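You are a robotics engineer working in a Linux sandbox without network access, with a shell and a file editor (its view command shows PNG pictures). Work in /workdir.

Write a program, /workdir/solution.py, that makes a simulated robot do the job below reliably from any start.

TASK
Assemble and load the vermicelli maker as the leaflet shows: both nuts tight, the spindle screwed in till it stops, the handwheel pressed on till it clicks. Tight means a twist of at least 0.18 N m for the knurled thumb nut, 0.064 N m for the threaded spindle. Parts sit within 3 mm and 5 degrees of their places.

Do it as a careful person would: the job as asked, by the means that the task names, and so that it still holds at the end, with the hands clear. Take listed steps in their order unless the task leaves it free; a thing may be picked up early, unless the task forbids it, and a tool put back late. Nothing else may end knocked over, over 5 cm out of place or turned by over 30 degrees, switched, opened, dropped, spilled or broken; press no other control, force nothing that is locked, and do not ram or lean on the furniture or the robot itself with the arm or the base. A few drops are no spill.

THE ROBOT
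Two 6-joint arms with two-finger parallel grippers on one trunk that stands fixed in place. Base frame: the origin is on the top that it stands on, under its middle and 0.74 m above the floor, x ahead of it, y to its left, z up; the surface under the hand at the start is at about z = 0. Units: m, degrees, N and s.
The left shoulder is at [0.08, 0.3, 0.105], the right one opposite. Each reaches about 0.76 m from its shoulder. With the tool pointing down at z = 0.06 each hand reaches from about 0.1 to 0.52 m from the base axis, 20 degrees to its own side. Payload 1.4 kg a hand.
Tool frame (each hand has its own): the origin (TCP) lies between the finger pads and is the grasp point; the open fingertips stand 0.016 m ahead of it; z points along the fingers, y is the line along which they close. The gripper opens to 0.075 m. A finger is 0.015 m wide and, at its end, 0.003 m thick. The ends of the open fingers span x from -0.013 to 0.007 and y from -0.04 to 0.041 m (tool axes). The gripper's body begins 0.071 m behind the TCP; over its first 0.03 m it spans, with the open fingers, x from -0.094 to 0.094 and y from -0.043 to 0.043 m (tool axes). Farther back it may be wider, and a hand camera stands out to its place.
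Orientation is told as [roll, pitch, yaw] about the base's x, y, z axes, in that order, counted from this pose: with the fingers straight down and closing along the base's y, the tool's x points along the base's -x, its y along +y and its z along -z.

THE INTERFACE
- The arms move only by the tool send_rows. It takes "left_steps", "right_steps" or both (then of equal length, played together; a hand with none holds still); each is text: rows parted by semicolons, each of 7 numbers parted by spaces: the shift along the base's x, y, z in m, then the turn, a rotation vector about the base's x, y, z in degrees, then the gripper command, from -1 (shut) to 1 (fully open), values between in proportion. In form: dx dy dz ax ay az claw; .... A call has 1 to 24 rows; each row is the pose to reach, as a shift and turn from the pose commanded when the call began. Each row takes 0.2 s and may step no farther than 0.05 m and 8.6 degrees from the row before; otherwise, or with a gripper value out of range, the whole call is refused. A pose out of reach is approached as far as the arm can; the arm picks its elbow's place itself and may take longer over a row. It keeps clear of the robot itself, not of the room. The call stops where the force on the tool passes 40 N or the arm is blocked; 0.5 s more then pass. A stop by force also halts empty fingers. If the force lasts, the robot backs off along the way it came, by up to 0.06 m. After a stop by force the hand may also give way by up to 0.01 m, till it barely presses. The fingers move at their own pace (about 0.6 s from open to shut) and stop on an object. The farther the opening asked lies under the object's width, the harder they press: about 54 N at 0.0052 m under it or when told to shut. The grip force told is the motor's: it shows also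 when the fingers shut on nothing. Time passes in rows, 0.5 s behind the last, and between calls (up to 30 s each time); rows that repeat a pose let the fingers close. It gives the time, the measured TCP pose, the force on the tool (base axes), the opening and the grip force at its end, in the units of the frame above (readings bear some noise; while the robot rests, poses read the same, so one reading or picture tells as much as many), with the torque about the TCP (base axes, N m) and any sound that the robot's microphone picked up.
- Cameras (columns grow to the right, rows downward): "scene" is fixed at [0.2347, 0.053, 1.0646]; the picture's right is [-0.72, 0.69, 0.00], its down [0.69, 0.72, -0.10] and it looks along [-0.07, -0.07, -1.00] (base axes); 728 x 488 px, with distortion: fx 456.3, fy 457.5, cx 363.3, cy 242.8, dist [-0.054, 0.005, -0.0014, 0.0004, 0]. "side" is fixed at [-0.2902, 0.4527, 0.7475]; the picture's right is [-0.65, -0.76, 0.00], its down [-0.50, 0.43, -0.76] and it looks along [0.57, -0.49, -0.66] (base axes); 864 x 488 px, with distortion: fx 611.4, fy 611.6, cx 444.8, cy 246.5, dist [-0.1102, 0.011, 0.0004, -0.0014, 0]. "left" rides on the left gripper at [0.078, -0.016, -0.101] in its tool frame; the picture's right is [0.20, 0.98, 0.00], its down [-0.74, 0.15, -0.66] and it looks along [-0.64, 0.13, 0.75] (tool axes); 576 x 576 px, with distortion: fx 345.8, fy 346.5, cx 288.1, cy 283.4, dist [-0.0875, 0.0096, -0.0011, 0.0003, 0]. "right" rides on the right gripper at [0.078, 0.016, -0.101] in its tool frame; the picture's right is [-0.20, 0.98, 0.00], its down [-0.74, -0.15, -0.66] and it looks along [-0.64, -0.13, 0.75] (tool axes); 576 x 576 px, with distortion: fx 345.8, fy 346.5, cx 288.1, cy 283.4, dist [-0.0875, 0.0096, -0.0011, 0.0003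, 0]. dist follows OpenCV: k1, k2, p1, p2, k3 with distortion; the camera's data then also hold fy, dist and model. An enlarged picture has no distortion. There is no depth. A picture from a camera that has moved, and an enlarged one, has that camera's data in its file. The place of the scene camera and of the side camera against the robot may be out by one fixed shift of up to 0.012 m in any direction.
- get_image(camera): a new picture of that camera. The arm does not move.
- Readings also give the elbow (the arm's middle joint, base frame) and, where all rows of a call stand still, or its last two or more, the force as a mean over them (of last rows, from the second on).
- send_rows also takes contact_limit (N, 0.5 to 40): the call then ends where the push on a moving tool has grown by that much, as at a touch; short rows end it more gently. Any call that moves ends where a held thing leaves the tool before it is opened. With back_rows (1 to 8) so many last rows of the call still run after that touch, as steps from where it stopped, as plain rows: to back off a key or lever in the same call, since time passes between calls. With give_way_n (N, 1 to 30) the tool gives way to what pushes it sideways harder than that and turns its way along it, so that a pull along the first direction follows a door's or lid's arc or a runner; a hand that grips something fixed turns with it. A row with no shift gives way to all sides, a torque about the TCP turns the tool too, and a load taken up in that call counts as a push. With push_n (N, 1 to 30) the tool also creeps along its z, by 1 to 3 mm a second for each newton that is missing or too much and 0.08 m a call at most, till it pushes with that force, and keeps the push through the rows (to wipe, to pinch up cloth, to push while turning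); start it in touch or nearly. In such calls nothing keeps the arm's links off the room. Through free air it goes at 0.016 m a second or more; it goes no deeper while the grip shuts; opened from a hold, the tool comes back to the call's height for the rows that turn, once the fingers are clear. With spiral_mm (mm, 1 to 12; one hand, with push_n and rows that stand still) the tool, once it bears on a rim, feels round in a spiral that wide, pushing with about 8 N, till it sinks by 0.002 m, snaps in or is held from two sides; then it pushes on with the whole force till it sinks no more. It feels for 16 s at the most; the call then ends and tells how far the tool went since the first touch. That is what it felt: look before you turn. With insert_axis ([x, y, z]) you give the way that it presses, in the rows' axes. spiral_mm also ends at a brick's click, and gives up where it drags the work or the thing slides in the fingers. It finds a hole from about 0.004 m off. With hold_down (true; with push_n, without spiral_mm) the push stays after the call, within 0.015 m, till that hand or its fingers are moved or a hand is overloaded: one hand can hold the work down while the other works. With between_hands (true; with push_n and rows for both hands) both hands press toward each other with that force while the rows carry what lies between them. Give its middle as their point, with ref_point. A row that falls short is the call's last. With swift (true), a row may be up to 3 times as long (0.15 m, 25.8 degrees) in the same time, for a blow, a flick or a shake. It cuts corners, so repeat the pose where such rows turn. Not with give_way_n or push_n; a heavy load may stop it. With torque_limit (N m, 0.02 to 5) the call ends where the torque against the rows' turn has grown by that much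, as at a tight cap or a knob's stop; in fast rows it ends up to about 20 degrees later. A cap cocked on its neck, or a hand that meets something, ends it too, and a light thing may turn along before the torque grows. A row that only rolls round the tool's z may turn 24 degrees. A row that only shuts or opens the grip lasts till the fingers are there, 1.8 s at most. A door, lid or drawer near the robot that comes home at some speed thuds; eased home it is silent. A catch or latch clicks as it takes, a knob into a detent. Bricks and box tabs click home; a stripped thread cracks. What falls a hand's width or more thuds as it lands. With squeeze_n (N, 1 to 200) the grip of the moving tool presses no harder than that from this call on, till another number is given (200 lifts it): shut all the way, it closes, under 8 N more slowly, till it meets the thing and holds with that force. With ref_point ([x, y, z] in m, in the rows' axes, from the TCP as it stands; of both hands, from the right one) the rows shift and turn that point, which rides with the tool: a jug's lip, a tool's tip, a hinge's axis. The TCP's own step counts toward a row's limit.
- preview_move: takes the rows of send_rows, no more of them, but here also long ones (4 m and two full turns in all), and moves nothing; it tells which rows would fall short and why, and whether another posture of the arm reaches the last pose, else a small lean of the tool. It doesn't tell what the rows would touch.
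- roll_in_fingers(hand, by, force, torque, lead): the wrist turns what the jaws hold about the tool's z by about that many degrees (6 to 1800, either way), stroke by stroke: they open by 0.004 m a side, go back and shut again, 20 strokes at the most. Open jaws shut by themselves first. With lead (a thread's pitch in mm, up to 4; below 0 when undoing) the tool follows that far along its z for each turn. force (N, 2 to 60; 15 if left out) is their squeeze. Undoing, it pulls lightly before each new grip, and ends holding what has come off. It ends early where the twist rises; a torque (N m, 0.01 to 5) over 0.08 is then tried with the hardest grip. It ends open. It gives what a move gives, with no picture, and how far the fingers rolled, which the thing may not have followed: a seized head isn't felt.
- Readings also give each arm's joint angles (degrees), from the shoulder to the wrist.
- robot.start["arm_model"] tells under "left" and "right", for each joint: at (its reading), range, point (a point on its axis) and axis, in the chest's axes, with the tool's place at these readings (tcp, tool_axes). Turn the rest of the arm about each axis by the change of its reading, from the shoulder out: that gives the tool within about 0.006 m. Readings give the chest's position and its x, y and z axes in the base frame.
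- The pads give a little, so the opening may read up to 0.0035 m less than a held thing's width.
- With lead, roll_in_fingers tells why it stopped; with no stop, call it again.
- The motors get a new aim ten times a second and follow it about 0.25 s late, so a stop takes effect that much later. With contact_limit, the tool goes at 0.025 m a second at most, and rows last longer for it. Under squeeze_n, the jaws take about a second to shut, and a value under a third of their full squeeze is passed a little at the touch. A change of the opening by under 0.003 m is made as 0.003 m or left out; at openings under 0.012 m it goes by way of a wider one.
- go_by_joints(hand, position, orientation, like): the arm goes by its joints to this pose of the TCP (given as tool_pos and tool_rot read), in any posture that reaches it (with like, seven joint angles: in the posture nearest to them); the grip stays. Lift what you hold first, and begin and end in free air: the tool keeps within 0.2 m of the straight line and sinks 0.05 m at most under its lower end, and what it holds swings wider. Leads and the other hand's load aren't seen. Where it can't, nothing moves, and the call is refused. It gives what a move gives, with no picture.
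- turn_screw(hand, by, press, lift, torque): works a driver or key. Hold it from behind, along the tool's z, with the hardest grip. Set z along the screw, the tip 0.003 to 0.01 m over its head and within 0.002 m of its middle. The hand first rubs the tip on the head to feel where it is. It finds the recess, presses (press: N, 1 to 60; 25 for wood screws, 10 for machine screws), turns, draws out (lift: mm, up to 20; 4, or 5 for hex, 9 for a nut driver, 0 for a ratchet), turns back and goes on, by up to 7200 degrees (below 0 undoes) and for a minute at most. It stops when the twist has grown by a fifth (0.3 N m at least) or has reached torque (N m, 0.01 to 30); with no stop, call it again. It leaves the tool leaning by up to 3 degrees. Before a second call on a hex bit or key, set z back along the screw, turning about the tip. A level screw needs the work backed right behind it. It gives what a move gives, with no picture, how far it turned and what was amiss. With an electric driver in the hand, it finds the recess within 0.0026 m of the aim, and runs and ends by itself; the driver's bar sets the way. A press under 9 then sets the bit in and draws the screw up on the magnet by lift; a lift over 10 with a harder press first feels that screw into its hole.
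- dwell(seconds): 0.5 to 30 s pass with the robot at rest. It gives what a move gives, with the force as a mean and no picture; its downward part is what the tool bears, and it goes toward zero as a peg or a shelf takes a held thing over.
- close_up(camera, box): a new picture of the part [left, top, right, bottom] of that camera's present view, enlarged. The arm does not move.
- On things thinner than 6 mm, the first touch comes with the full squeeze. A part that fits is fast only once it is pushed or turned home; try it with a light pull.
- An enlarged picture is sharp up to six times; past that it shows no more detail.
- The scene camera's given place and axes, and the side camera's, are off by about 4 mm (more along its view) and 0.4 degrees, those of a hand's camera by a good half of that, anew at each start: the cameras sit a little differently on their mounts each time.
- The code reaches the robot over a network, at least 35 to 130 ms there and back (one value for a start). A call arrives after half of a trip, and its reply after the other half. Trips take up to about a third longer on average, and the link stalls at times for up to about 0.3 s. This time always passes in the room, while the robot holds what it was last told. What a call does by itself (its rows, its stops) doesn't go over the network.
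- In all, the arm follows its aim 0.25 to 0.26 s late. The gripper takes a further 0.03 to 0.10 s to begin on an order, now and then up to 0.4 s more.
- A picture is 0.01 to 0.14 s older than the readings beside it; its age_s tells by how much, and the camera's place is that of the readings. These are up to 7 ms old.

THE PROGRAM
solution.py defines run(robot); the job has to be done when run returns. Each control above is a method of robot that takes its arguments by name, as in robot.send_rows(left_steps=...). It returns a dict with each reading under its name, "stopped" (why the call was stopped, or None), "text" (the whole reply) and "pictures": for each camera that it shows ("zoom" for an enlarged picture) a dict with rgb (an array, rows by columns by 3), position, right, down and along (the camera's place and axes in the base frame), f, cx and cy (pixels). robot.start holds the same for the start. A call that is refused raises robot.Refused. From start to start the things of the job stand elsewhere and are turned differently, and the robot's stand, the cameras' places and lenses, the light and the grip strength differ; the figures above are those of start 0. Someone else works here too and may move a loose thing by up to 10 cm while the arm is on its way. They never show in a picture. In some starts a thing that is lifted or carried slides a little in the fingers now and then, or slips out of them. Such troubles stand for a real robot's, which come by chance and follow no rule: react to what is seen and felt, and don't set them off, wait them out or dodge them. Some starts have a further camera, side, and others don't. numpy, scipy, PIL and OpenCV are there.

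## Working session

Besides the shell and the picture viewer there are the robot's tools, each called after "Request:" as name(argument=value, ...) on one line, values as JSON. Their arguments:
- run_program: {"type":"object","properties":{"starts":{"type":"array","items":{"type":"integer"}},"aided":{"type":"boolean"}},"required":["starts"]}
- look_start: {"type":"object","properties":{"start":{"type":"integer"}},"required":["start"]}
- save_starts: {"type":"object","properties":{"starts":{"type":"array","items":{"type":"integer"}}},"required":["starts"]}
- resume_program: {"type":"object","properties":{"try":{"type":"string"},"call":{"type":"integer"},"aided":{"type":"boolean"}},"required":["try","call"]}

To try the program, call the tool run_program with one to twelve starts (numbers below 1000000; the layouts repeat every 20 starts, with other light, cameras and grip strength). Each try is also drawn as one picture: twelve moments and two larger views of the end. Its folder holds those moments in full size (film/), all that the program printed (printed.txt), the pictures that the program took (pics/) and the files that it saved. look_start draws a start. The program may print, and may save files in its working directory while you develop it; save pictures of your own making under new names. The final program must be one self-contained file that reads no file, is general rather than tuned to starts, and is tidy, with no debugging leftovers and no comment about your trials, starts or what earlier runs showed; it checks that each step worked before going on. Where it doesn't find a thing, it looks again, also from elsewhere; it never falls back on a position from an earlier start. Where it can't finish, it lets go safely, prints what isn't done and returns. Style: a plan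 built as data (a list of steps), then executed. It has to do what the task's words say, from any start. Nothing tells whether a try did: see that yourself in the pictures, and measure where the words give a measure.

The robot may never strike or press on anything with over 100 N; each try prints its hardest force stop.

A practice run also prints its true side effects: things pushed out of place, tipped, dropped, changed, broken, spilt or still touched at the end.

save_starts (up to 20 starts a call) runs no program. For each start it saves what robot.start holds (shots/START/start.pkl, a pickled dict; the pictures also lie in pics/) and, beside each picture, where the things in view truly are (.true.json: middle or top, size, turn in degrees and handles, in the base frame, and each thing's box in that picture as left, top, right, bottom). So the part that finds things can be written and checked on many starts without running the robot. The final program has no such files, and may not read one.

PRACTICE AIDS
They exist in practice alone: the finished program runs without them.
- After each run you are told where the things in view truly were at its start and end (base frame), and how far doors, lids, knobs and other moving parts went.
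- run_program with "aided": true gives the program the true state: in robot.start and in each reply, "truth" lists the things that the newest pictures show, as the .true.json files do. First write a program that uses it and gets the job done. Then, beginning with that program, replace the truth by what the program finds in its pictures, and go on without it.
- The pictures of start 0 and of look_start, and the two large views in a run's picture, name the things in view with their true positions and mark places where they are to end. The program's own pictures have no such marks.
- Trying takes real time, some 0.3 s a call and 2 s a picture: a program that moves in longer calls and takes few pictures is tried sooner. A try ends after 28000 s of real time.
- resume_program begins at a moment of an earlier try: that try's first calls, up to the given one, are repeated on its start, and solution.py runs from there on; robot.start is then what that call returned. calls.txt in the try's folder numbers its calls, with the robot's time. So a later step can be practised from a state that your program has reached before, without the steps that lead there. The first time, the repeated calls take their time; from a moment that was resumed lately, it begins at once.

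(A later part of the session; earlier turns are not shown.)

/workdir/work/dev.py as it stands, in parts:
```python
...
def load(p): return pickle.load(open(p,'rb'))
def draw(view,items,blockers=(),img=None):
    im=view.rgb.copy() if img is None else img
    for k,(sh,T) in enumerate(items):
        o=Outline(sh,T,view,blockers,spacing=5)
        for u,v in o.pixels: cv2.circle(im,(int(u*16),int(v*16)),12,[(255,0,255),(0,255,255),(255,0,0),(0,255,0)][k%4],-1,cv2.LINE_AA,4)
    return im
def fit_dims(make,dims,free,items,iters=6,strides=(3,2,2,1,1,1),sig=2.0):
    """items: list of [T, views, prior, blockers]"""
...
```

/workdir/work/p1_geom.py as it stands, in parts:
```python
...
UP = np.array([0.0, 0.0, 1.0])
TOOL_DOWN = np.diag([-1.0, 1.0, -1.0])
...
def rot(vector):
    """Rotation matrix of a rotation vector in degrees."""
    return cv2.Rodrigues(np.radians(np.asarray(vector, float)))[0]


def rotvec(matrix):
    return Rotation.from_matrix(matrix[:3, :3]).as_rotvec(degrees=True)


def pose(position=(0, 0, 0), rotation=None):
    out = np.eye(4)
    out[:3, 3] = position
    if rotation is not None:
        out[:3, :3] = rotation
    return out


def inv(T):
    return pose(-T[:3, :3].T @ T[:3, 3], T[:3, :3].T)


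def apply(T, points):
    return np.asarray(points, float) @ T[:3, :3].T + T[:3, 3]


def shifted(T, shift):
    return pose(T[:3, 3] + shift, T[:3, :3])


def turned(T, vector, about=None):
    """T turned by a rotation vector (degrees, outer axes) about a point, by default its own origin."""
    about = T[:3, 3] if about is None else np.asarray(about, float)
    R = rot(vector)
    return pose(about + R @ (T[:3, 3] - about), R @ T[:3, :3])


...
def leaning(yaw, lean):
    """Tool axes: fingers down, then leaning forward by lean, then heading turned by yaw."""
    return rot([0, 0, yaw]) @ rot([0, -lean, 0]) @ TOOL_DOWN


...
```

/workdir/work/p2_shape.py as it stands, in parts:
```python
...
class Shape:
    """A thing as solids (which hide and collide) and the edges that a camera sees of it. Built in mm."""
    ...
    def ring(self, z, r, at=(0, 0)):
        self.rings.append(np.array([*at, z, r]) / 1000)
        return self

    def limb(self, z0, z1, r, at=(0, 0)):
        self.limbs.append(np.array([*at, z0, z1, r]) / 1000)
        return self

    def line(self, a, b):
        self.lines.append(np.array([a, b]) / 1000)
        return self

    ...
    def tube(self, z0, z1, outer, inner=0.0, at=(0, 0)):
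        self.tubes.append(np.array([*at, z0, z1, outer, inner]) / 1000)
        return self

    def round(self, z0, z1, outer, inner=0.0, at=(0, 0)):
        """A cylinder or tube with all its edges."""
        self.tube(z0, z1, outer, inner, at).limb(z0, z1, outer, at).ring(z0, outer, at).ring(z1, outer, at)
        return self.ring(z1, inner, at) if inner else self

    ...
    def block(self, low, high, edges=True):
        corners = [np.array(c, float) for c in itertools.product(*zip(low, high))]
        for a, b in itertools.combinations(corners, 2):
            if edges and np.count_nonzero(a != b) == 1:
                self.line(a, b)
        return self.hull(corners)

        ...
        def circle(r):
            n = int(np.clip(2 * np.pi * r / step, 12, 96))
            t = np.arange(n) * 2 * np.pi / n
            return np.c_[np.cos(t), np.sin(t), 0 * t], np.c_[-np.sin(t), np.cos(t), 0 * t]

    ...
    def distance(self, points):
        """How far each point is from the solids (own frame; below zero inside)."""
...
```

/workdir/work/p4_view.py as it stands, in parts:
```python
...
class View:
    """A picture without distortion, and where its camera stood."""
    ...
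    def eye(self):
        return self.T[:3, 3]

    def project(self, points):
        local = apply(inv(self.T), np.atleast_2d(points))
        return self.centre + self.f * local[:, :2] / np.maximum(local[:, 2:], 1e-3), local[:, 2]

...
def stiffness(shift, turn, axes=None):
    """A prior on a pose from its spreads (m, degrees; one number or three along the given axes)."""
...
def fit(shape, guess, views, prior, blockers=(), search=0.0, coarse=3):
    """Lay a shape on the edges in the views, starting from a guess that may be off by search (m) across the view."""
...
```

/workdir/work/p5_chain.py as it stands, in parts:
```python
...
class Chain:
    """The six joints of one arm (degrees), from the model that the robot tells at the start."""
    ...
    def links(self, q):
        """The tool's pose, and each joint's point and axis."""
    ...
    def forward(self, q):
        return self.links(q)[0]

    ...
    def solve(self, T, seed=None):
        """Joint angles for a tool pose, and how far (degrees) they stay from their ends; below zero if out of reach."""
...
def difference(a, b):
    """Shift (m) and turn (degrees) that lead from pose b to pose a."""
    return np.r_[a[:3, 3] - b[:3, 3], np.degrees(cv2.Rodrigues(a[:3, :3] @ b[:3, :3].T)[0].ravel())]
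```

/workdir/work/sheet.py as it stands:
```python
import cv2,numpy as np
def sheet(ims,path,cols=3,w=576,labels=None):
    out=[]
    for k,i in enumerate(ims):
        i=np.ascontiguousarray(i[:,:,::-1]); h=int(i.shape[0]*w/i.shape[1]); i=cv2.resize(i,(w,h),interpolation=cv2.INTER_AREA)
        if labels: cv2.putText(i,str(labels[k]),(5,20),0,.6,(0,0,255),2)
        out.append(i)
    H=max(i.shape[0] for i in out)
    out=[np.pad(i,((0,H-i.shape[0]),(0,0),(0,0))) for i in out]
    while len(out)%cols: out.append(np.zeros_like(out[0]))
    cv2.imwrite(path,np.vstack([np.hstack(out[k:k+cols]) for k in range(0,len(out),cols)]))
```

Request:
run_program(starts=[0])

```text
start 0: the program ran to its end; ended at 30 s after 27 calls; force stops 0; side effects: none; picture: runs/008_start0/film.png
truly, at the start (base frame, m): brass noodle die middle [0.139, 0.166, 0.016], turned 49.0 degrees; press barrel middle [0.401, 0.183, 0.042], turned 113.0 degrees; roll of rice dough middle [0.308, 0.203, 0.037], turned 88.0 degrees; press piston middle [0.385, 0.047, 0.02], turned 135.0 degrees; press crossbar middle [0.373, -0.268, 0.022], turned 59.0 degrees; knurled thumb nut middle [0.176, -0.351, 0.016], turned -153.0 degrees; knurled thumb nut middle [0.379, -0.375, 0.016], turned 40.0 degrees; threaded spindle middle [0.27, -0.4, 0.055], turned -90.0 degrees; press handwheel middle [0.26, -0.267, 0.021], turned -90.0 degrees; pink napkin middle [0.333, 0.348, 0.019], its own corners [[0.314, 0.292, 0.001], [0.227, 0.324, 0.017], [0.283, 0.393, 0.001], [0.459, 0.298, 0.006]], 26% lying open; spindle board middle [0.275, -0.325, 0.019], turned -90.0 degrees; vermicelli maker leaflet middle [0.538, -0.105, 0.133], turned -90.0 degrees; barrel board middle [0.275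, 0.115, 0.004], turned -90.0 degrees; vermicelli maker stand middle [0.21, -0.105, 0.082], turned -90.0 degrees; yellow t-shirt middle [0.341, -0.567, 0.032], its own corners (two of the hem, then the upper outer ends) [[0.239, -0.594, 0.002], [0.328, -0.609, 0.001], [0.414, -0.639, 0.003], [0.303, -0.474, 0.001]], the middle of its top edge [0.437, -0.533, 0.009], 23% lying open
truly, at the end (base frame, m): brass noodle die middle [0.139, 0.166, 0.016], turned 49.0 degrees; press barrel middle [0.401, 0.183, 0.042], turned 113.0 degrees; roll of rice dough middle [0.308, 0.203, 0.037], turned 88.0 degrees; press piston middle [0.385, 0.047, 0.02], turned 135.0 degrees; press crossbar middle [0.373, -0.268, 0.022], turned 59.0 degrees; knurled thumb nut middle [0.176, -0.351, 0.016], turned -153.0 degrees; knurled thumb nut middle [0.379, -0.375, 0.016], turned 40.0 degrees; threaded spindle middle [0.27, -0.4, 0.055], turned -90.0 degrees; press handwheel middle [0.26, -0.267, 0.021], turned -90.0 degrees; barrel board middle [0.275, 0.115, 0.004], turned -90.0 degrees; vermicelli maker stand middle [0.22, -0.095, 0.082], turned -81.0 degrees; pink napkin middle [0.333, 0.348, 0.019], its own corners [[0.314, 0.292, 0.001], [0.227, 0.324, 0.017], [0.283, 0.393, 0.001], [0.459, 0.298, 0.006]], 26% lying open; vermicelli maker leaflet middle [0.538, -0.105, 0.133], turned -90.0 degrees; spindle board middle [0.275, -0.325, 0.019], turned -90.0 degrees
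gj [ 0.001  -0.0001  0.003  -0.0877 -0.1995 -0.7502] : [-0.079, -0.3009, 0.3159]
chest position: [-0.0001, 0.0002, 0.105]
chest axes: [[1.0, -0.0001, 0.0], [0.0001, 1.0, 0.0], [0.0, 0.0, 1.0]]
gj [0.0008 0.0006 0.0019 0.1732 0.0003 0.3   ] : [-0.0808, -0.2999, 0.314]
chest position: [-0.0001, 0.0002, 0.105]
chest axes: [[1.0, 0.0001, 0.0], [-0.0001, 1.0, 0.0], [0.0, 0.0, 1.0]]
(array([ 53.2195, -21.84  , 138.4196, -26.5802,  88.2137,   0.0029]), 36.58044409544766)
(array([ 42.9474, -16.4628, 145.6048, -39.1429,  77.941 ,  90.0034]), 27.996587115183104)
(array([ 63.5981, -17.175 , 146.0872, -38.9131,  98.5926, -89.9974]), 28.002556385233405)
 : [0.0271, -0.3309, 0.3611]
right hand out of reach, approached as far as the arm can: row 4 (row 4: joint 6 at its end (1 is at the shoulder); short by 0.0 m and 4.0 degrees)
right joints allow a turn about the tool's z of: [0.0, -230.0]
chest position: [-0.0001, 0.0002, 0.105]
chest axes: [[1.0, 0.0, 0.0], [0.0, 1.0, 0.0], [0.0, 0.0, 1.0]]
(array([ 45.9071, -20.2035, 140.4447, -30.2418,  80.9013,  45.0031]), 34.55528451685501)
 : [0.0271, -0.3309, 0.3611]
right hand out of reach, approached as far as the arm can: row 1 (row 1: joint 6 at its end (1 is at the shoulder); short by 0.0 m and 8.0 degrees)
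right joints allow a turn about the tool's z of: [0.0, -230.0]
chest position: [-0.0001, 0.0002, 0.105]
chest axes: [[1.0, 0.0, 0.0], [0.0, 1.0, 0.0], [0.0, 0.0, 1.0]]
(array([ 60.5878, -20.7034, 140.7599, -30.0571,  95.582 , -44.9972]), 34.240136475075445)
```

```bash
cd /workdir/work; cat > t_g4.py <<'E'
from dev import *
D=load('../runs/008_start0/log.pkl'); S=D['SH']
def grid(s,plane):
    v=View(s['pic']); im=(255*(v.rgb/255.)**.6).astype(np.uint8); T=s['T']
    return im
sheet([grid(S[i],0) for i in (0,1,2,3,4,5)],'a.png',cols=2,w=728)
for s in S: print(s['tag'],s['cam'],s['q'])
E
python3 t_g4.py
```

```text
0 1 scene [ 53.4 -22.5 138.1 -25.9  89.    0.2]
0 1 side [ 53.4 -22.5 138.1 -25.9  89.    0.2]
0 -1 scene [ 53.5 -22.3 138.3 -26.4  89.    0.2]
0 -1 side [ 53.5 -22.3 138.3 -26.4  89.    0.2]
1 1 scene [ 43.1 -16.8 145.5 -39.1  78.1  89.7]
1 1 side [ 43.1 -16.8 145.5 -39.1  78.1  89.7]
2 1 scene [ 43.8 -14.3 148.3 -44.2  78.7 117.1]
2 1 side [ 43.8 -14.3 148.3 -44.2  78.7 117.1]
3 1 scene [ 43.8 -14.3 148.4 -44.2  78.7 117.1]
3 1 side [ 43.8 -14.3 148.4 -44.2  78.7 117.1]
4 1 scene [ 48.4 -20.5 139.6 -28.4  83.5  28.3]
4 1 side [ 48.4 -20.5 139.6 -28.4  83.5  28.3]
```

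View /workdir/work/a.png

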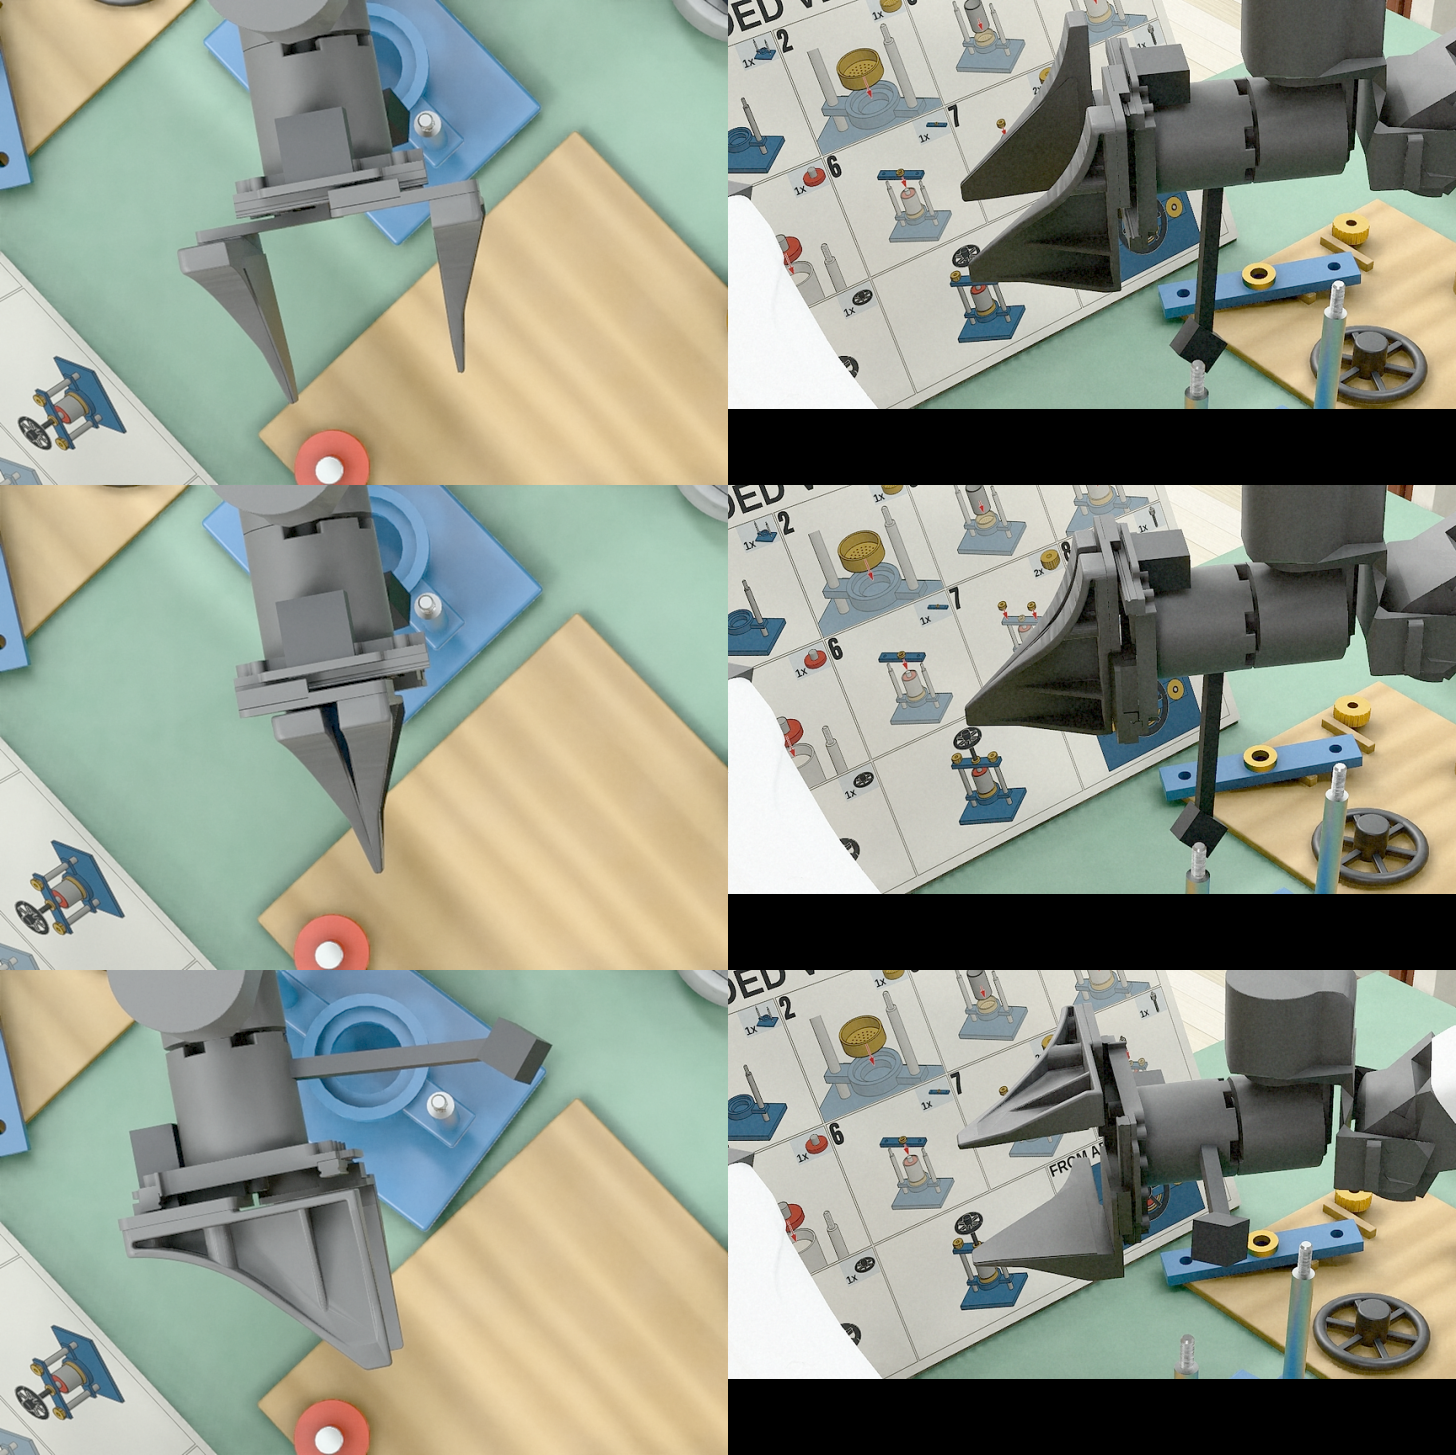

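```bash
cd /workdir/work; cat > p3_parts.py <<'E'


# ---------------------------------------------------------------- the gripper

def finger_corners(side, gap):
    """One finger as three convex pieces (mm, tool frame): x, z and thickness at each corner."""
    pieces = ([(5, 16, 3), (-6, 16, 3), (7, -14, 9), (-31, -14, 9)],
              [(7, -14, 9), (-31, -14, 9), (10, -57, 22), (10, -64, 22), (-55, -38, 16), (-55, -64, 22)],
              [(-55, -38, 16), (-55, -57, 22), (-55, -64, 22), (-75, -49, 19), (-94, -54, 22), (-94, -64, 22)])
    return [[(x, side * (500 * gap + k * t), z) for x, z, t in piece for k in (0, 1)] for piece in pieces]


def box_corners(low, high):
    return list(itertools.product(*zip(low, high)))


def hand_corners(gap, mirror):
    """The gripper, wrist and camera as convex pieces (mm, tool frame)."""
    round_x = [(-44 + 30 * np.cos(t), 30 * np.sin(t)) for t in np.arange(8) * np.pi / 4]
    return finger_corners(1, gap) + finger_corners(-1, gap) + [
        box_corners((-92, -43, -86), (6, 43, -64)),
        [(x, y, z) for x, y in round_x for z in (-86, -200)],
        box_corners((-92, -16, -106), (-70, 16, -86)),
        [(x, mirror * y + dy, z + dz) for x, y, z in ((-16, 4, -114), (80, 16, -110)) for dy in (-5, 5) for dz in (-5, 5)],
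        box_corners((74, mirror * 18 - 14, -126), (104, mirror * 18 + 14, -96))]
E
cat > t_g4.py <<'E'
from dev import *
D=load('../runs/008_start0/log.pkl'); S=D['SH']
def wire(s,dT=np.eye(4)):
    v=View(s['pic']); im=np.ascontiguousarray((255*(v.rgb/255.)**.6).astype(np.uint8)); T=s['T']@dT
    for c in hand_corners(s['r']['right_finger_gap'],1):
        px=v.project(apply(T,np.array(c)/1000))[0]; h=cv2.convexHull(px.astype(np.float32)).astype(np.int32)
        cv2.polylines(im,[h],True,(255,0,255),1,cv2.LINE_AA)
    return im
if __name__=='__main__': sheet([wire(S[i]) for i in (0,1,2,4)],'a.png',cols=2,w=728)
E
python3 t_g4.py
```

```text
(no output)
```

View /workdir/work/a.png

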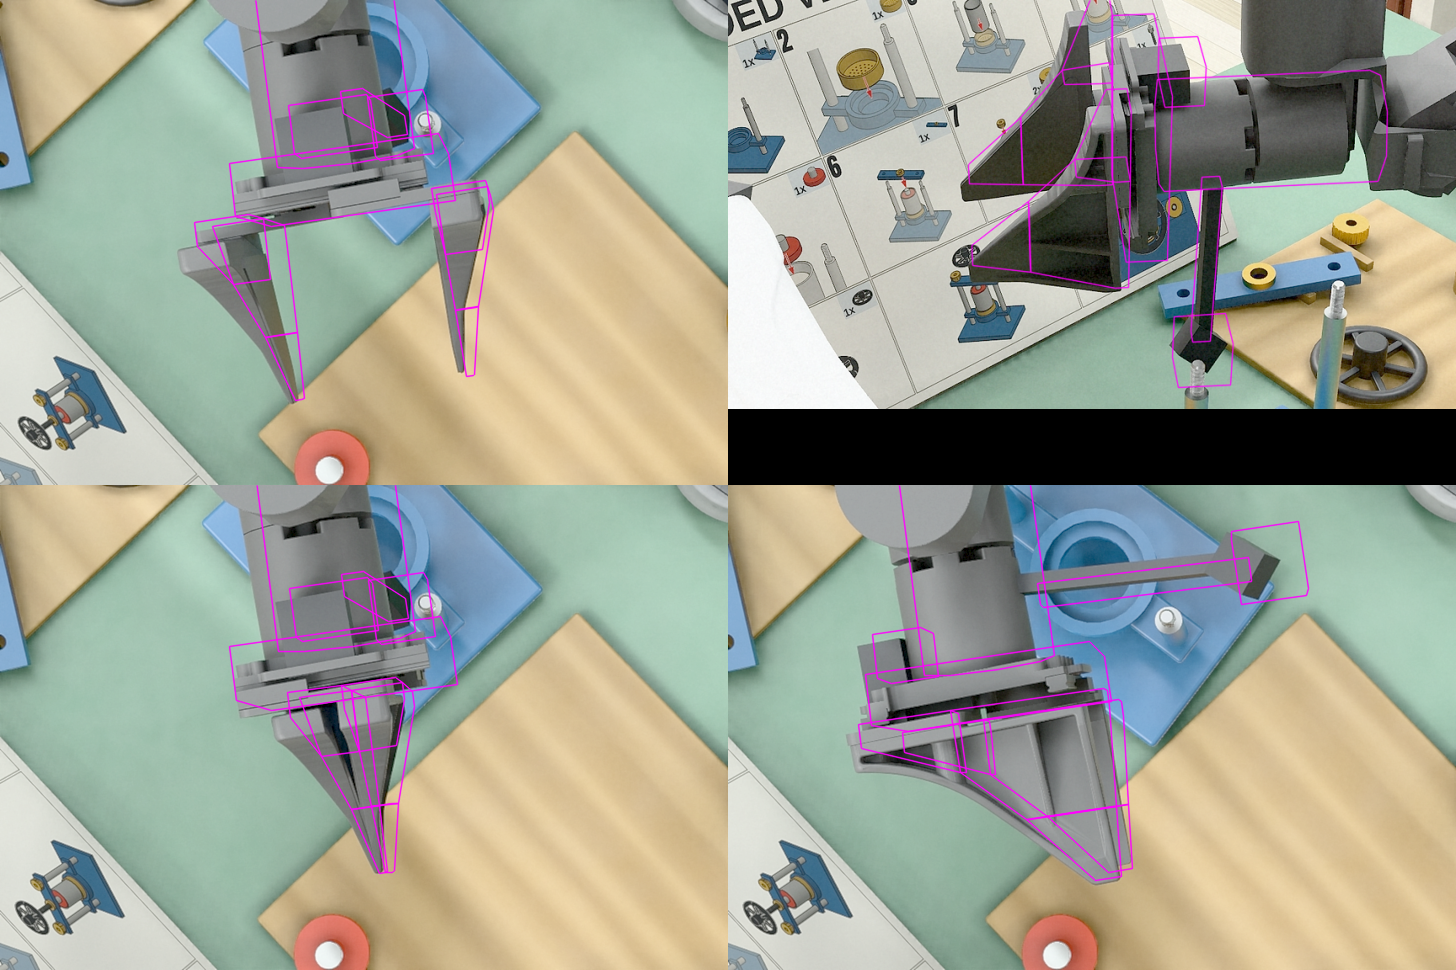

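```bash
cd /workdir/work; cat > p3_parts.py <<'E'


# ---------------------------------------------------------------- the gripper and the parts

def finger_corners(side, gap):
    """One finger as three convex pieces (mm, tool frame), from x, z and thickness at each corner."""
    pieces = ([(5, 16, 3), (-7, 16, 3), (8, -14, 10), (-33, -14, 10)],
              [(8, -14, 10), (-33, -14, 10), (11, -54, 25), (11, -64, 25), (-57, -36, 19), (-57, -64, 25)],
              [(-57, -36, 19), (-57, -64, 25), (-75, -46, 23), (-94, -51, 25), (-94, -64, 25)])
    return [[(x, side * (500 * gap + k * t), z) for x, z, t in piece for k in (0, 1)] for piece in pieces]


def box_corners(low, high):
    return list(itertools.product(*zip(low, high)))


def hand_corners(gap, mirror):
    """The fingers, gripper body, wrist and camera as convex pieces (mm, tool frame)."""
    motor = [(-44 + 31 * np.cos(t), 31 * np.sin(t)) for t in np.arange(8) * np.pi / 4]
    stalk = ((-16, 4, -114), (80, 16, -110))
    return finger_corners(1, gap) + finger_corners(-1, gap) + [
        box_corners((-92, -43, -84), (6, 43, -62)),
        box_corners((-92, -16, -106), (-70, 16, -84)),
        [(x, y, z) for x, y in motor for z in (-84, -200)],
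        [(x, mirror * y + dy, z + dz) for x, y, z in stalk for dy in (-5, 5) for dz in (-5, 5)],
        box_corners((72, mirror * 18 - 14, -126), (100, mirror * 18 + 14, -96))]


def skin(pieces, spacing=5.0):
    """Points (m) spread over the faces of convex pieces (mm)."""
    points = []
    for corners in pieces:
        corners = np.array(corners, float)
        for a, b, c in corners[ConvexHull(corners).simplices]:
            n = int(max(np.linalg.norm(b - a), np.linalg.norm(c - a), np.linalg.norm(c - b)) / spacing) + 1
            points += [a + (b - a) * i / n + (c - a) * j / n for i in range(n + 1) for j in range(n + 1 - i)]
    points = np.array(points)
    return points[np.unique(np.rint(points / (0.8 * spacing)), axis=0, return_index=True)[1]] / 1000


def stand_shape():
    shape = Shape().block((-59.4, -84.4, 0), (59.4, 84.4, 12.5)).tube(40, 50, 35.9, 20.8).tube(50, 56, 35.9, 29)
    for z, r in ((56, 35.9), (56, 29), (50, 29), (50, 20.8), (40, 20.8), (40, 35.9)):
        shape.ring(z, r)
    for side in (-1, 1):
        at = (0, side * 58)
        shape.tube(12, 141, 7, at=at).limb(50, 141, 7, at).ring(141, 7, at)
        shape.tube(141, 162, 4, at=at).limb(141, 162, 4, at).ring(163, 3, at)
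        shape.block((-13, min(side * 33, side * 72), 40), (13, max(side * 33, side * 72), 50), edges=False)
    return shape
E
cat > t_clear.py <<'E'
from dev import *
ST=stand_shape(); st=load('../shots/0/start.pkl'); ch=Chain(st,'left')
def table(name,gap,top,depth,off=(0,0),extra=None,S=(.26,-.055)):
    P=skin(hand_corners(gap,-1)); print(name,len(P))
    print('yaw ',*[f'{y:6d}' for y in range(-120,61,15)])
    for lean in (-10,0,10,20,30,40,45):
        row=[]
        for yaw in range(-120,61,15):
            R=leaning(yaw,lean); tip=np.r_[rot([0,0,yaw])[:2,:2]@off,top-depth]
            T=pose(tip-R@[0,0,.012],R)
            c=min(ST.distance(apply(shifted(T,[0,0,dz]),P[P[:,2]<0])).min() for dz in (0,.01,.02,.04,.07))
            m=ch.solve(shifted(T,[*S,0]))[1]
            row.append(f'{c*1e3:5.0f}'+(' ' if m>2 else '*'))
        print(f'{lean:4d}',*row)
table('die outside',.063,.068,.006)
table('die wall +',.010,.068,.006,(0,.027))
table('die wall -',.010,.068,.006,(0,-.027))
table('barrel',.056,.122,.012)
E
python3 t_clear.py
```

```text
die outside 5350
yaw    -120   -105    -90    -75    -60    -45    -30    -15      0     15     30     45     60
 -10    -5     -4*    -5*    -6*    -5*    -6*    -7*    -6*    -5     -6     -7     -6     -5 
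   0    -4     -4     -5     -5     -4     -4     -6     -6     -5     -6     -6     -4     -4 
  10    -4      0     -2     -1     -4     -5     -6     -6     -5     -6     -6     -5     -4*
  20    -4     -1     -0     -1     -4     -6     -7     -6     -5     -6     -7     -6     -4*
  30    -5     -2      0     -2     -5     -6     -7     -6     -3     -6     -7     -6*    -5*
  40    -5     -6     -6     -6     -5     -6     -7     -6     -2     -6     -7     -6*    -5*
  45    -5     -6     -6     -6     -5     -6     -6     -5     -2     -5     -6     -6*    -5*
die wall + 5268
yaw    -120   -105    -90    -75    -60    -45    -30    -15      0     15     30     45     60
 -10    -6*    -6*    -7*    -5*     6*    15*    15*     8*    -6     -6     -7     -7     -6 
   0    -5     -6     -6     -5      6     18     11     -3     -5     -6     -6     -5     -5*
  10    -4     -5     -6     -2      9     10     -2     -6     -6     -6     -6     -5     -4*
  20    -4     -3     -2     -1      7     -2     -5     -6     -5     -5     -6     -6     -4*
  30     0     -1      0     -1     -4     -6     -5     -7     -3     -4     -5     -3*     0*
  40     6     -6     -5     -6     -6     -6     -6     -6     -3     -3     -0      9*     6*
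  45     6     -6     -6     -5     -6     -6     -6     -5     -2     -3      7     11*     6*
die wall - 5268
yaw    -120   -105    -90    -75    -60    -45    -30    -15      0     15     30     45     60
 -10     6     -5*    -7*    -6*    -4*    -7*    -7*    -6*    -6*     8     15     15      6 
   0     6     -5     -6     -6     -4     -5     -6     -6     -5     -3     11     18      6 
  10     8     -2     -6     -5     -4     -5     -6     -6     -6     -6     -2     10      8*
  20     7     -1     -2     -3     -4     -6     -6     -5     -5     -6     -5     -2      7*
  30    -4     -1     -0     -2      0     -3     -5     -4     -3     -7     -5     -6*    -4*
  40    -4     -6     -5     -6      6      9     -0     -3     -3     -6     -6*    -6*    -4*
  45    -4     -5     -6     -6      6     11      7     -3     -2     -5     -6*    -6*    -4*
barrel 5304
yaw    -120   -105    -90    -75    -60    -45    -30    -15      0     15     30     45     60
 -10    -3*     6*    12*     6*    -3*    -6*    -2*     3*     7*     3*    -2     -6     -3 
   0    -4*     9*    22*     9*    -4*    -3*     0*     4*     6*     4      0     -3     -4 
  10     2     12     26     12      2     -2      1      3      7      3      1     -2*     2*
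  20    14     22     28     22     14      6     -3      3      7      3     -3*     6*    14*
  30     4     13     15     13      4     -3     -3      4      8      4     -3*    -3*     4*
  40    -3      1      2      1     -3     -3     -3      4     10      4     -3*    -3*    -3*
  45    -3     -3     -3     -3     -3     -4     -2      5     11      5     -2*    -4*    -3*
```

```bash
cd /workdir/work
cat > t_err.py <<'E'
from dev import *
from scipy.optimize import least_squares
C=load('cal.pkl')
def loads(ch,q):
    T,P,A=ch.links(q); 
    masses=[(1.3,(P[1]+P[2])/2,1),(1.0,(P[2]+P[3])/2,2),(.45,P[3],3),(.4,P[4],4),(.8,apply(T,[-.04,0,-.11]),5)]
    return np.array([sum(m*9.8*np.cross(c-P[j],-UP)@A[j] for m,c,k in masses if k>=j) for j in range(6)])
for st,(rows,start) in C.items():
  for hand in ('left','right'):
    ch=Chain(start,hand); R=[r for r in rows if r['hand']==hand and r['score']>.55]
    if not R: continue
    Q=[ch.solve(r['T'])[0] for r in R]; G=[loads(ch,q) for q in Q]
    print(st,hand,len(R),'fk mismatch',np.abs(np.array(Q)-[r['q'] for r in R]).max(0).round(2))
    for name,use in (('off',[1,0,0,0]),('off+mount',[1,0,1,0]),('off+flex+mount',[1,1,1,0]),('all',[1,1,1,1])):
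        def res(p,raw=False):
            E=[]
            for r,q,g in zip(R,Q,G):
                T=ch.forward(q+p[:6]*use[0]+p[6:12]*g*use[1])@pose(p[12:15]*use[2]/1e3,rot(p[15:18]*use[2]))
                T=turned(shifted(T,p[18:21]*use[3]/1e3),p[21:24]*use[3],ch.base)
                E.append(difference(r['true'],T)*[1e3,1e3,1e3,1,1,1])
            E=np.array(E)
            return E if raw else np.r_[(E/[.7,.7,.7,.2,.2,.2]).ravel(),p/np.r_[[2]*6,[.5]*6,[2]*3,[.4]*3,[2]*3,[.3]*3]]
        s=least_squares(res,np.zeros(24),loss='soft_l1'); print('  ',name.ljust(15),res(s.x,1).std(0).round(2),s.x.round(2) if name=='all' else '')
E
python3 t_err.py
```

```text
6 left 20 fk mismatch [0.1  0.11 0.21 0.18 0.08 0.12]
   off             [1.13 0.83 1.09 0.36 0.14 0.27] 
   off+mount       [1.01 0.38 0.81 0.12 0.11 0.24] 
   off+flex+mount  [0.99 0.35 0.72 0.13 0.1  0.24] 
   all             [0.86 0.38 0.42 0.1  0.09 0.2 ] [ 0.    0.09 -1.75  0.14  0.28  1.03  0.    0.06  0.31 -0.05 -0.22  0.    1.78 -1.21  0.05 -0.08 -0.17 -0.   -0.13 -0.68  0.42  0.12 -1.04  0.  ]
6 right 20 fk mismatch [0.09 0.14 0.15 0.12 0.08 0.1 ]
   off             [1.   1.09 1.27 0.57 0.25 0.24] 
   off+mount       [0.85 0.81 1.03 0.16 0.13 0.26] 
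   off+flex+mount  [0.83 0.84 0.96 0.18 0.12 0.26] 
   all             [0.67 0.52 0.51 0.13 0.05 0.26] [-0.11  0.82 -0.35 -0.83 -0.07  0.76  0.    0.   -0.09  0.09 -0.14  0.    0.09  0.93  1.81 -0.12  0.04  0.   -7.04 -0.95 -1.27 -0.2  -0.77 -0.  ]
13 left 18 fk mismatch [0.05 0.12 0.21 0.15 0.06 0.08]
   off             [2.57 2.42 2.66 0.58 0.48 0.26] 
   off+mount       [0.93 1.95 2.47 0.67 0.27 0.25] 
   off+flex+mount  [0.86 1.83 2.45 0.62 0.25 0.26] 
   all             [0.77 1.78 2.03 0.62 0.23 0.23] [-0.03 -1.26 -1.38 -1.39 -0.08 -1.25  0.    0.1   0.57 -1.83  0.03 -0.   -5.29 -1.45 -0.6   0.05  0.18  0.08 -1.32 -0.02  1.38  1.03 -0.39 -0.  ]
13 right 20 fk mismatch [0.09 0.11 0.21 0.17 0.1  0.11]
   off             [1.04 0.88 0.84 0.1  0.12 0.26] 
   off+mount       [0.88 0.72 0.87 0.09 0.07 0.27] 
   off+flex+mount  [0.87 0.74 0.66 0.12 0.07 0.26] 
   all             [0.8  0.65 0.53 0.11 0.06 0.26] [-0.35 -0.79  0.34 -0.61 -1.32 -0.   -0.    0.06 -0.01  0.12 -0.03 -0.   -0.98  0.28  1.99 -0.03  0.04 -0.01 -1.51 -0.34 -1.6  -0.45 -0.43 -0.01]
2 left 20 fk mismatch [0.08 0.14 0.31 0.28 0.11 0.1 ]
   off             [1.03 0.56 0.95 0.24 0.14 0.34] 
   off+mount       [1.   0.49 0.82 0.13 0.07 0.35] 
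   off+flex+mount  [1.01 0.49 0.76 0.14 0.07 0.35] 
   all             [0.99 0.48 0.65 0.13 0.07 0.34] [ 0.5   0.55  0.07 -0.78  0.2  -2.14  0.   -0.02  0.17 -0.2   0.02 -0.    0.3   0.86 -0.11 -0.43  0.01  0.03  0.59 -0.04  0.74  0.12 -0.52 -0.01]
2 right 20 fk mismatch [0.1  0.08 0.15 0.14 0.1  0.12]
   off             [1.32 1.85 1.56 0.26 0.31 0.39] 
   off+mount       [0.65 0.75 1.21 0.25 0.26 0.39] 
   off+flex+mount  [0.62 0.77 1.15 0.27 0.25 0.39] 
   all             [0.59 0.75 1.16 0.24 0.25 0.37] [-1.59  0.08 -0.19  0.8  -1.57  1.31 -0.    0.02  0.04 -0.07 -0.12  0.    3.54 -0.85 -2.07 -0.12  0.19  0.07 -2.6  -0.76 -1.04 -0.32 -0.24 -0.03]
```

```bash
cd /workdir/work; cat > t_f.py <<'E'
from dev import *
def read(r,h): return pose(r[h+'_tool_pos'],Rotation.from_euler('xyz',r[h+'_tool_rot'],degrees=True).as_matrix()@TOOL_DOWN)
ims=[]
for s,h in ((0,'right'),(3,'left')):
    st=load(f'../shots/{s}/start.pkl'); v=View(st['pictures'][h]); T=read(st,h)
    im=np.ascontiguousarray((255*(v.rgb/255.)**.6).astype(np.uint8)); im=cv2.resize(im,None,fx=3,fy=3,interpolation=cv2.INTER_CUBIC)
    for c in finger_corners(1,.075)[:1]+finger_corners(-1,.075)[:1]:
        for p in v.project(apply(T,np.array(c)/1000))[0]: cv2.circle(im,tuple(((p+.5)*3-.5).astype(int)),3,(255,0,255),-1)
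    ims.append(im[620:1420,200:1600])
    print(inv(T)@v.T)
sheet(ims,'a.png',cols=1,w=1400)
E
python3 t_f.py
```

```text
[[-0.2034 -0.7398 -0.6413  0.0784]
 [ 0.9791 -0.1529 -0.1342  0.0162]
 [ 0.0012 -0.6552  0.7554 -0.1007]
 [ 0.      0.      0.      1.    ]]
[[ 0.2034 -0.7375 -0.6439  0.0778]
 [ 0.9791  0.1539  0.133  -0.0161]
 [ 0.001  -0.6575  0.7534 -0.1011]
 [ 0.      0.      0.      1.    ]]
```

View /workdir/work/a.png

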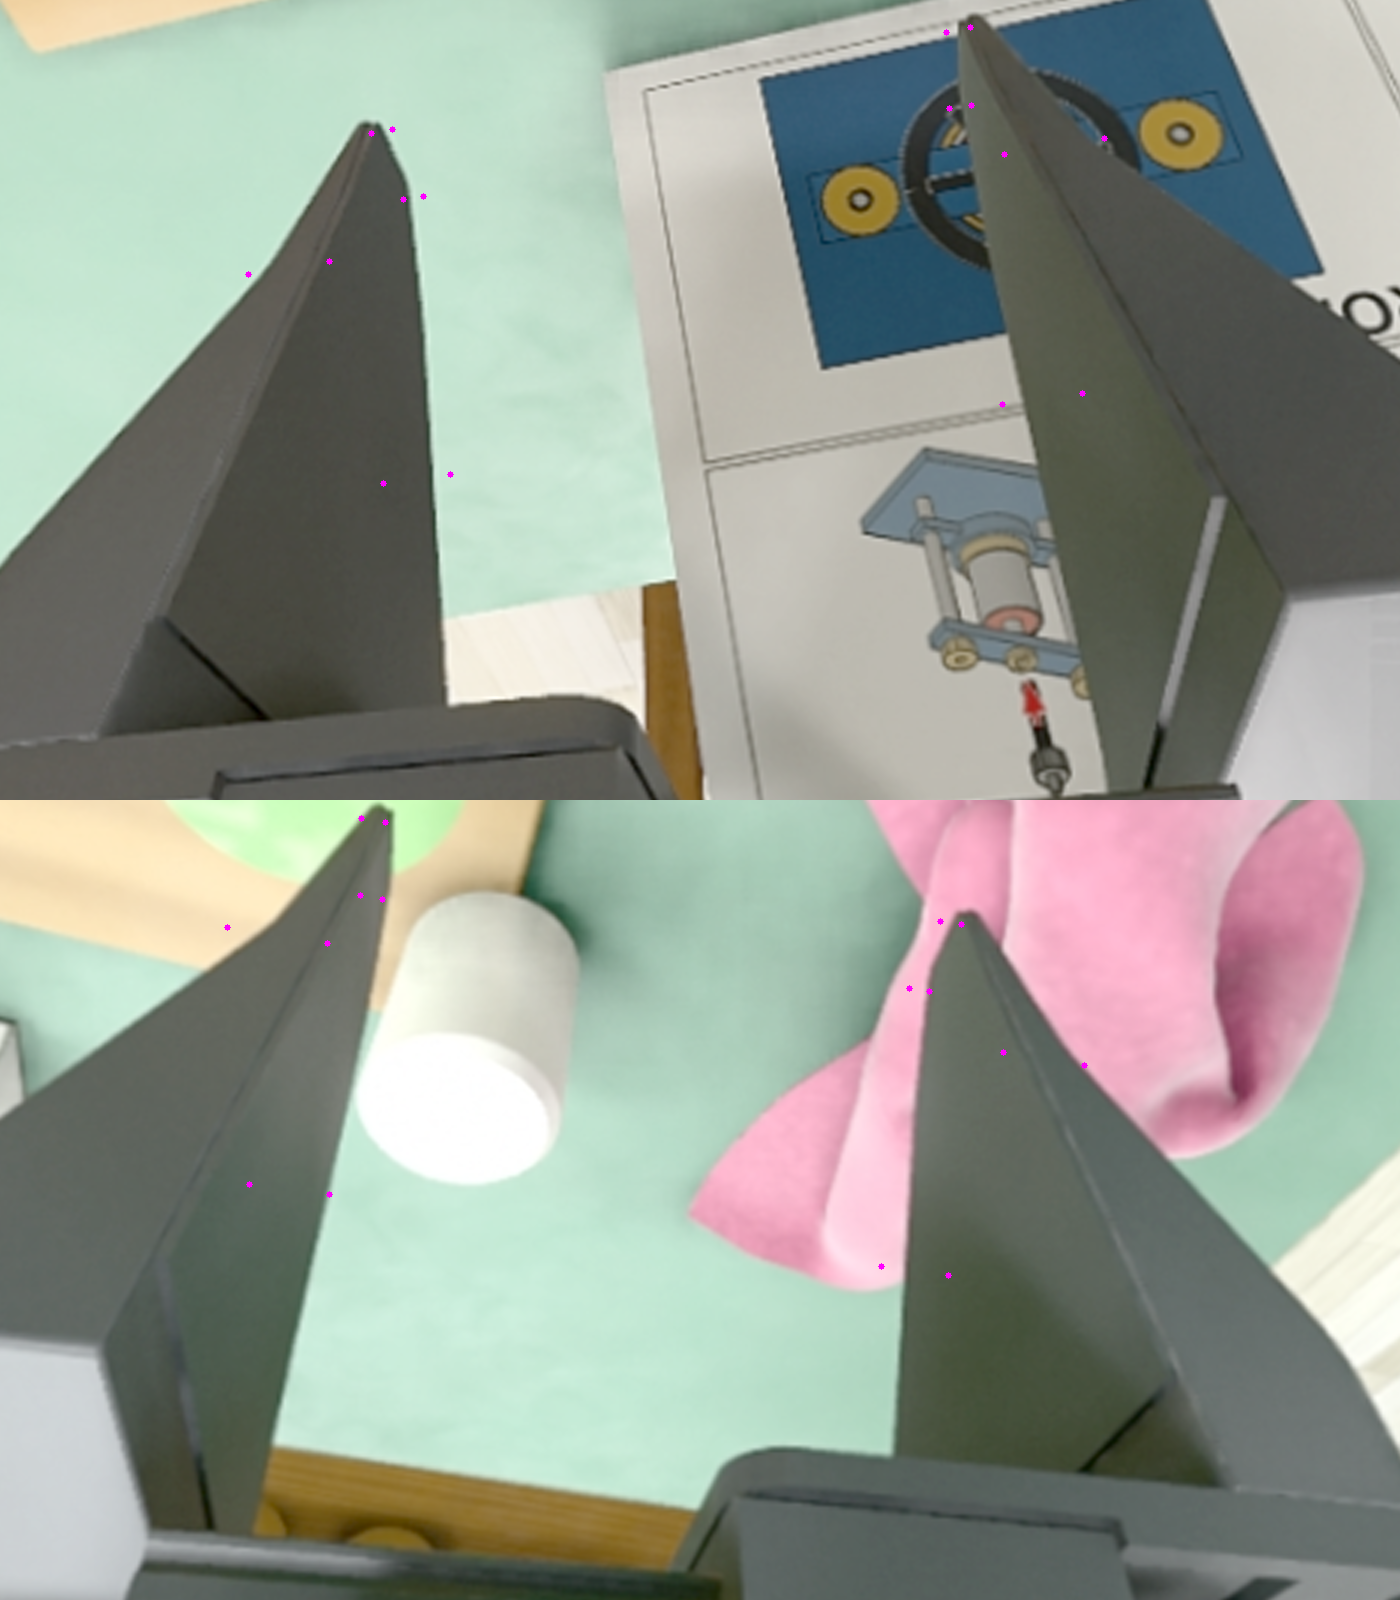

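```bash
cd /workdir/work; cat > t_f.py <<'E'
from dev import *
import inspect
def read(r,h): return pose(r[h+'_tool_pos'],Rotation.from_euler('xyz',r[h+'_tool_rot'],degrees=True).as_matrix()@TOOL_DOWN)
def tips(x1=6,x2=-6,z=16.3,zf=16,xf=-33,yf=1,t0=2.5,x3=7,t1=8,t2=25,g=37.5):
    s=Shape()
    for k in (-1,1):
        s.line((x1,k*g,z),(x2,k*g,zf)).line((x2,k*g,zf),(xf,k*(g+yf),-14)).line((x1,k*(g+t0),z),(x3,k*(g+t1),-12)).line((x3,k*(g+t1),-12),(9,k*(g+t2*.66),-33))
    return s
items=[];M={'left':[],'right':[]}
for s in range(20):
  for h in ('left','right'):
    st=load(f'../shots/{s}/start.pkl'); v=View(st['pictures'][h]); T=read(st,h); m=inv(T)@v.T; M[h].append(np.r_[m[:3,3]*1e3,rotvec(m)])
    v.T=m; F=fit(tips(),np.eye(4),[v],stiffness(.002,.3),search=.005); items.append([F.T,[v],stiffness(.002,.2),()])
for h in M: print(h,np.mean(M[h],0).round(3),np.std(M[h],0).round(2))
d={k:v.default for k,v in inspect.signature(tips).parameters.items()}
for _ in range(3):
    d=fit_dims(tips,d,'x1 x2 xf yf t0 t1 t2'.split(),items,strides=(2,1,1))
E=np.array([np.r_[T[:3,3]*1e3,rotvec(T)] for T,*_ in items]); print(E[::2].mean(0),E[1::2].mean(0),E.std(0))
sheet([draw(items[i][1][0],[(tips(**d),items[i][0])])[190:420,60:540] for i in (0,1,6,11)],'a.png',cols=2,w=720)
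C=load('cal.pkl')
for st,(rows,start) in C.items():
  for h in M:
    X=np.array([np.r_[(m:=inv(r['T'])@r['cam'])[:3,3]*1e3,rotvec(m)] for r in rows if r['hand']==h]); print(st,h,X.mean(0).round(2),X.std(0).round(2))
E
python3 t_f.py
```

```text
left [  78.151  -16.204 -100.812  -34.348  -27.971   74.68 ] [0.28 0.29 0.14 0.05 0.06 0.06]
right [  78.208   16.32  -100.649  -29.496  -36.26    96.81 ] [0.42 0.35 0.14 0.07 0.05 0.07]
{'x1': '7.36+-0.33', 'x2': '-5.20+-0.30', 'xf': '-30.33+-0.61', 'yf': '0.63+-0.15', 't0': '2.36+-0.26', 't1': '7.97+-0.16', 't2': '22.53+-0.33'} [0.97, 0.83, 0.97, 0.92, 0.96, 0.96, 0.96, 0.9, 0.96, 0.92, 0.95, 0.95, 0.97, 0.81, 0.96, 0.95, 0.94, 0.96, 0.95, 0.92, 0.95, 0.92, 0.95, 0.91, 0.89, 0.86, 0.96, 0.93, 0.95, 0.83, 0.96, 0.96, 0.95, 0.96, 0.96, 0.96, 0.96, 0.97, 0.97, 0.95]
{'x1': '7.21+-0.33', 'x2': '-5.41+-0.30', 'xf': '-29.88+-0.61', 'yf': '0.46+-0.15', 't0': '2.26+-0.26', 't1': '7.70+-0.16', 't2': '21.97+-0.32'} [0.97, 0.84, 0.97, 0.92, 0.96, 0.97, 0.97, 0.91, 0.96, 0.92, 0.95, 0.95, 0.97, 0.83, 0.97, 0.96, 0.93, 0.97, 0.95, 0.93, 0.97, 0.93, 0.95, 0.92, 0.9, 0.85, 0.96, 0.94, 0.96, 0.84, 0.97, 0.97, 0.95, 0.97, 0.96, 0.96, 0.96, 0.97, 0.97, 0.97]
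{'x1': '7.04+-0.33', 'x2': '-5.63+-0.30', 'xf': '-29.71+-0.60', 'yf': '0.37+-0.15', 't0': '2.24+-0.26', 't1': '7.48+-0.16', 't2': '21.55+-0.32'} [0.98, 0.86, 0.97, 0.93, 0.96, 0.97, 0.97, 0.92, 0.97, 0.93, 0.95, 0.96, 0.97, 0.83, 0.97, 0.97, 0.94, 0.97, 0.95, 0.93, 0.97, 0.93, 0.96, 0.93, 0.89, 0.86, 0.97, 0.94, 0.96, 0.84, 0.98, 0.97, 0.96, 0.97, 0.97, 0.96, 0.96, 0.97, 0.97, 0.97]
[-0.3247 -0.0769 -1.0915 -0.1112  0.0778  0.0364] [-0.6792 -0.1359 -0.8778  0.2168  0.066  -0.0486] [2.5546 1.3292 2.5862 0.2107 0.0621 0.0937]
6 left [  78.11  -16.42 -100.78  -34.42  -27.94   74.69] [0.15 0.18 0.16 0.03 0.05 0.04]
6 right [  78.48   16.33 -100.81  -29.52  -36.27   96.77] [0.17 0.22 0.2  0.06 0.04 0.04]
13 left [  78.35  -16.36 -100.91  -34.42  -27.99   74.71] [0.17 0.23 0.2  0.03 0.06 0.05]
13 right [  78.49   16.43 -100.78  -29.5   -36.33   96.77] [0.18 0.2  0.15 0.06 0.04 0.03]
2 left [  78.11  -15.82 -100.99  -34.36  -27.92   74.64] [0.18 0.16 0.19 0.05 0.04 0.03]
2 right [  77.89   16.69 -100.57  -29.54  -36.18   96.77] [0.22 0.2  0.2  0.03 0.04 0.03]
```

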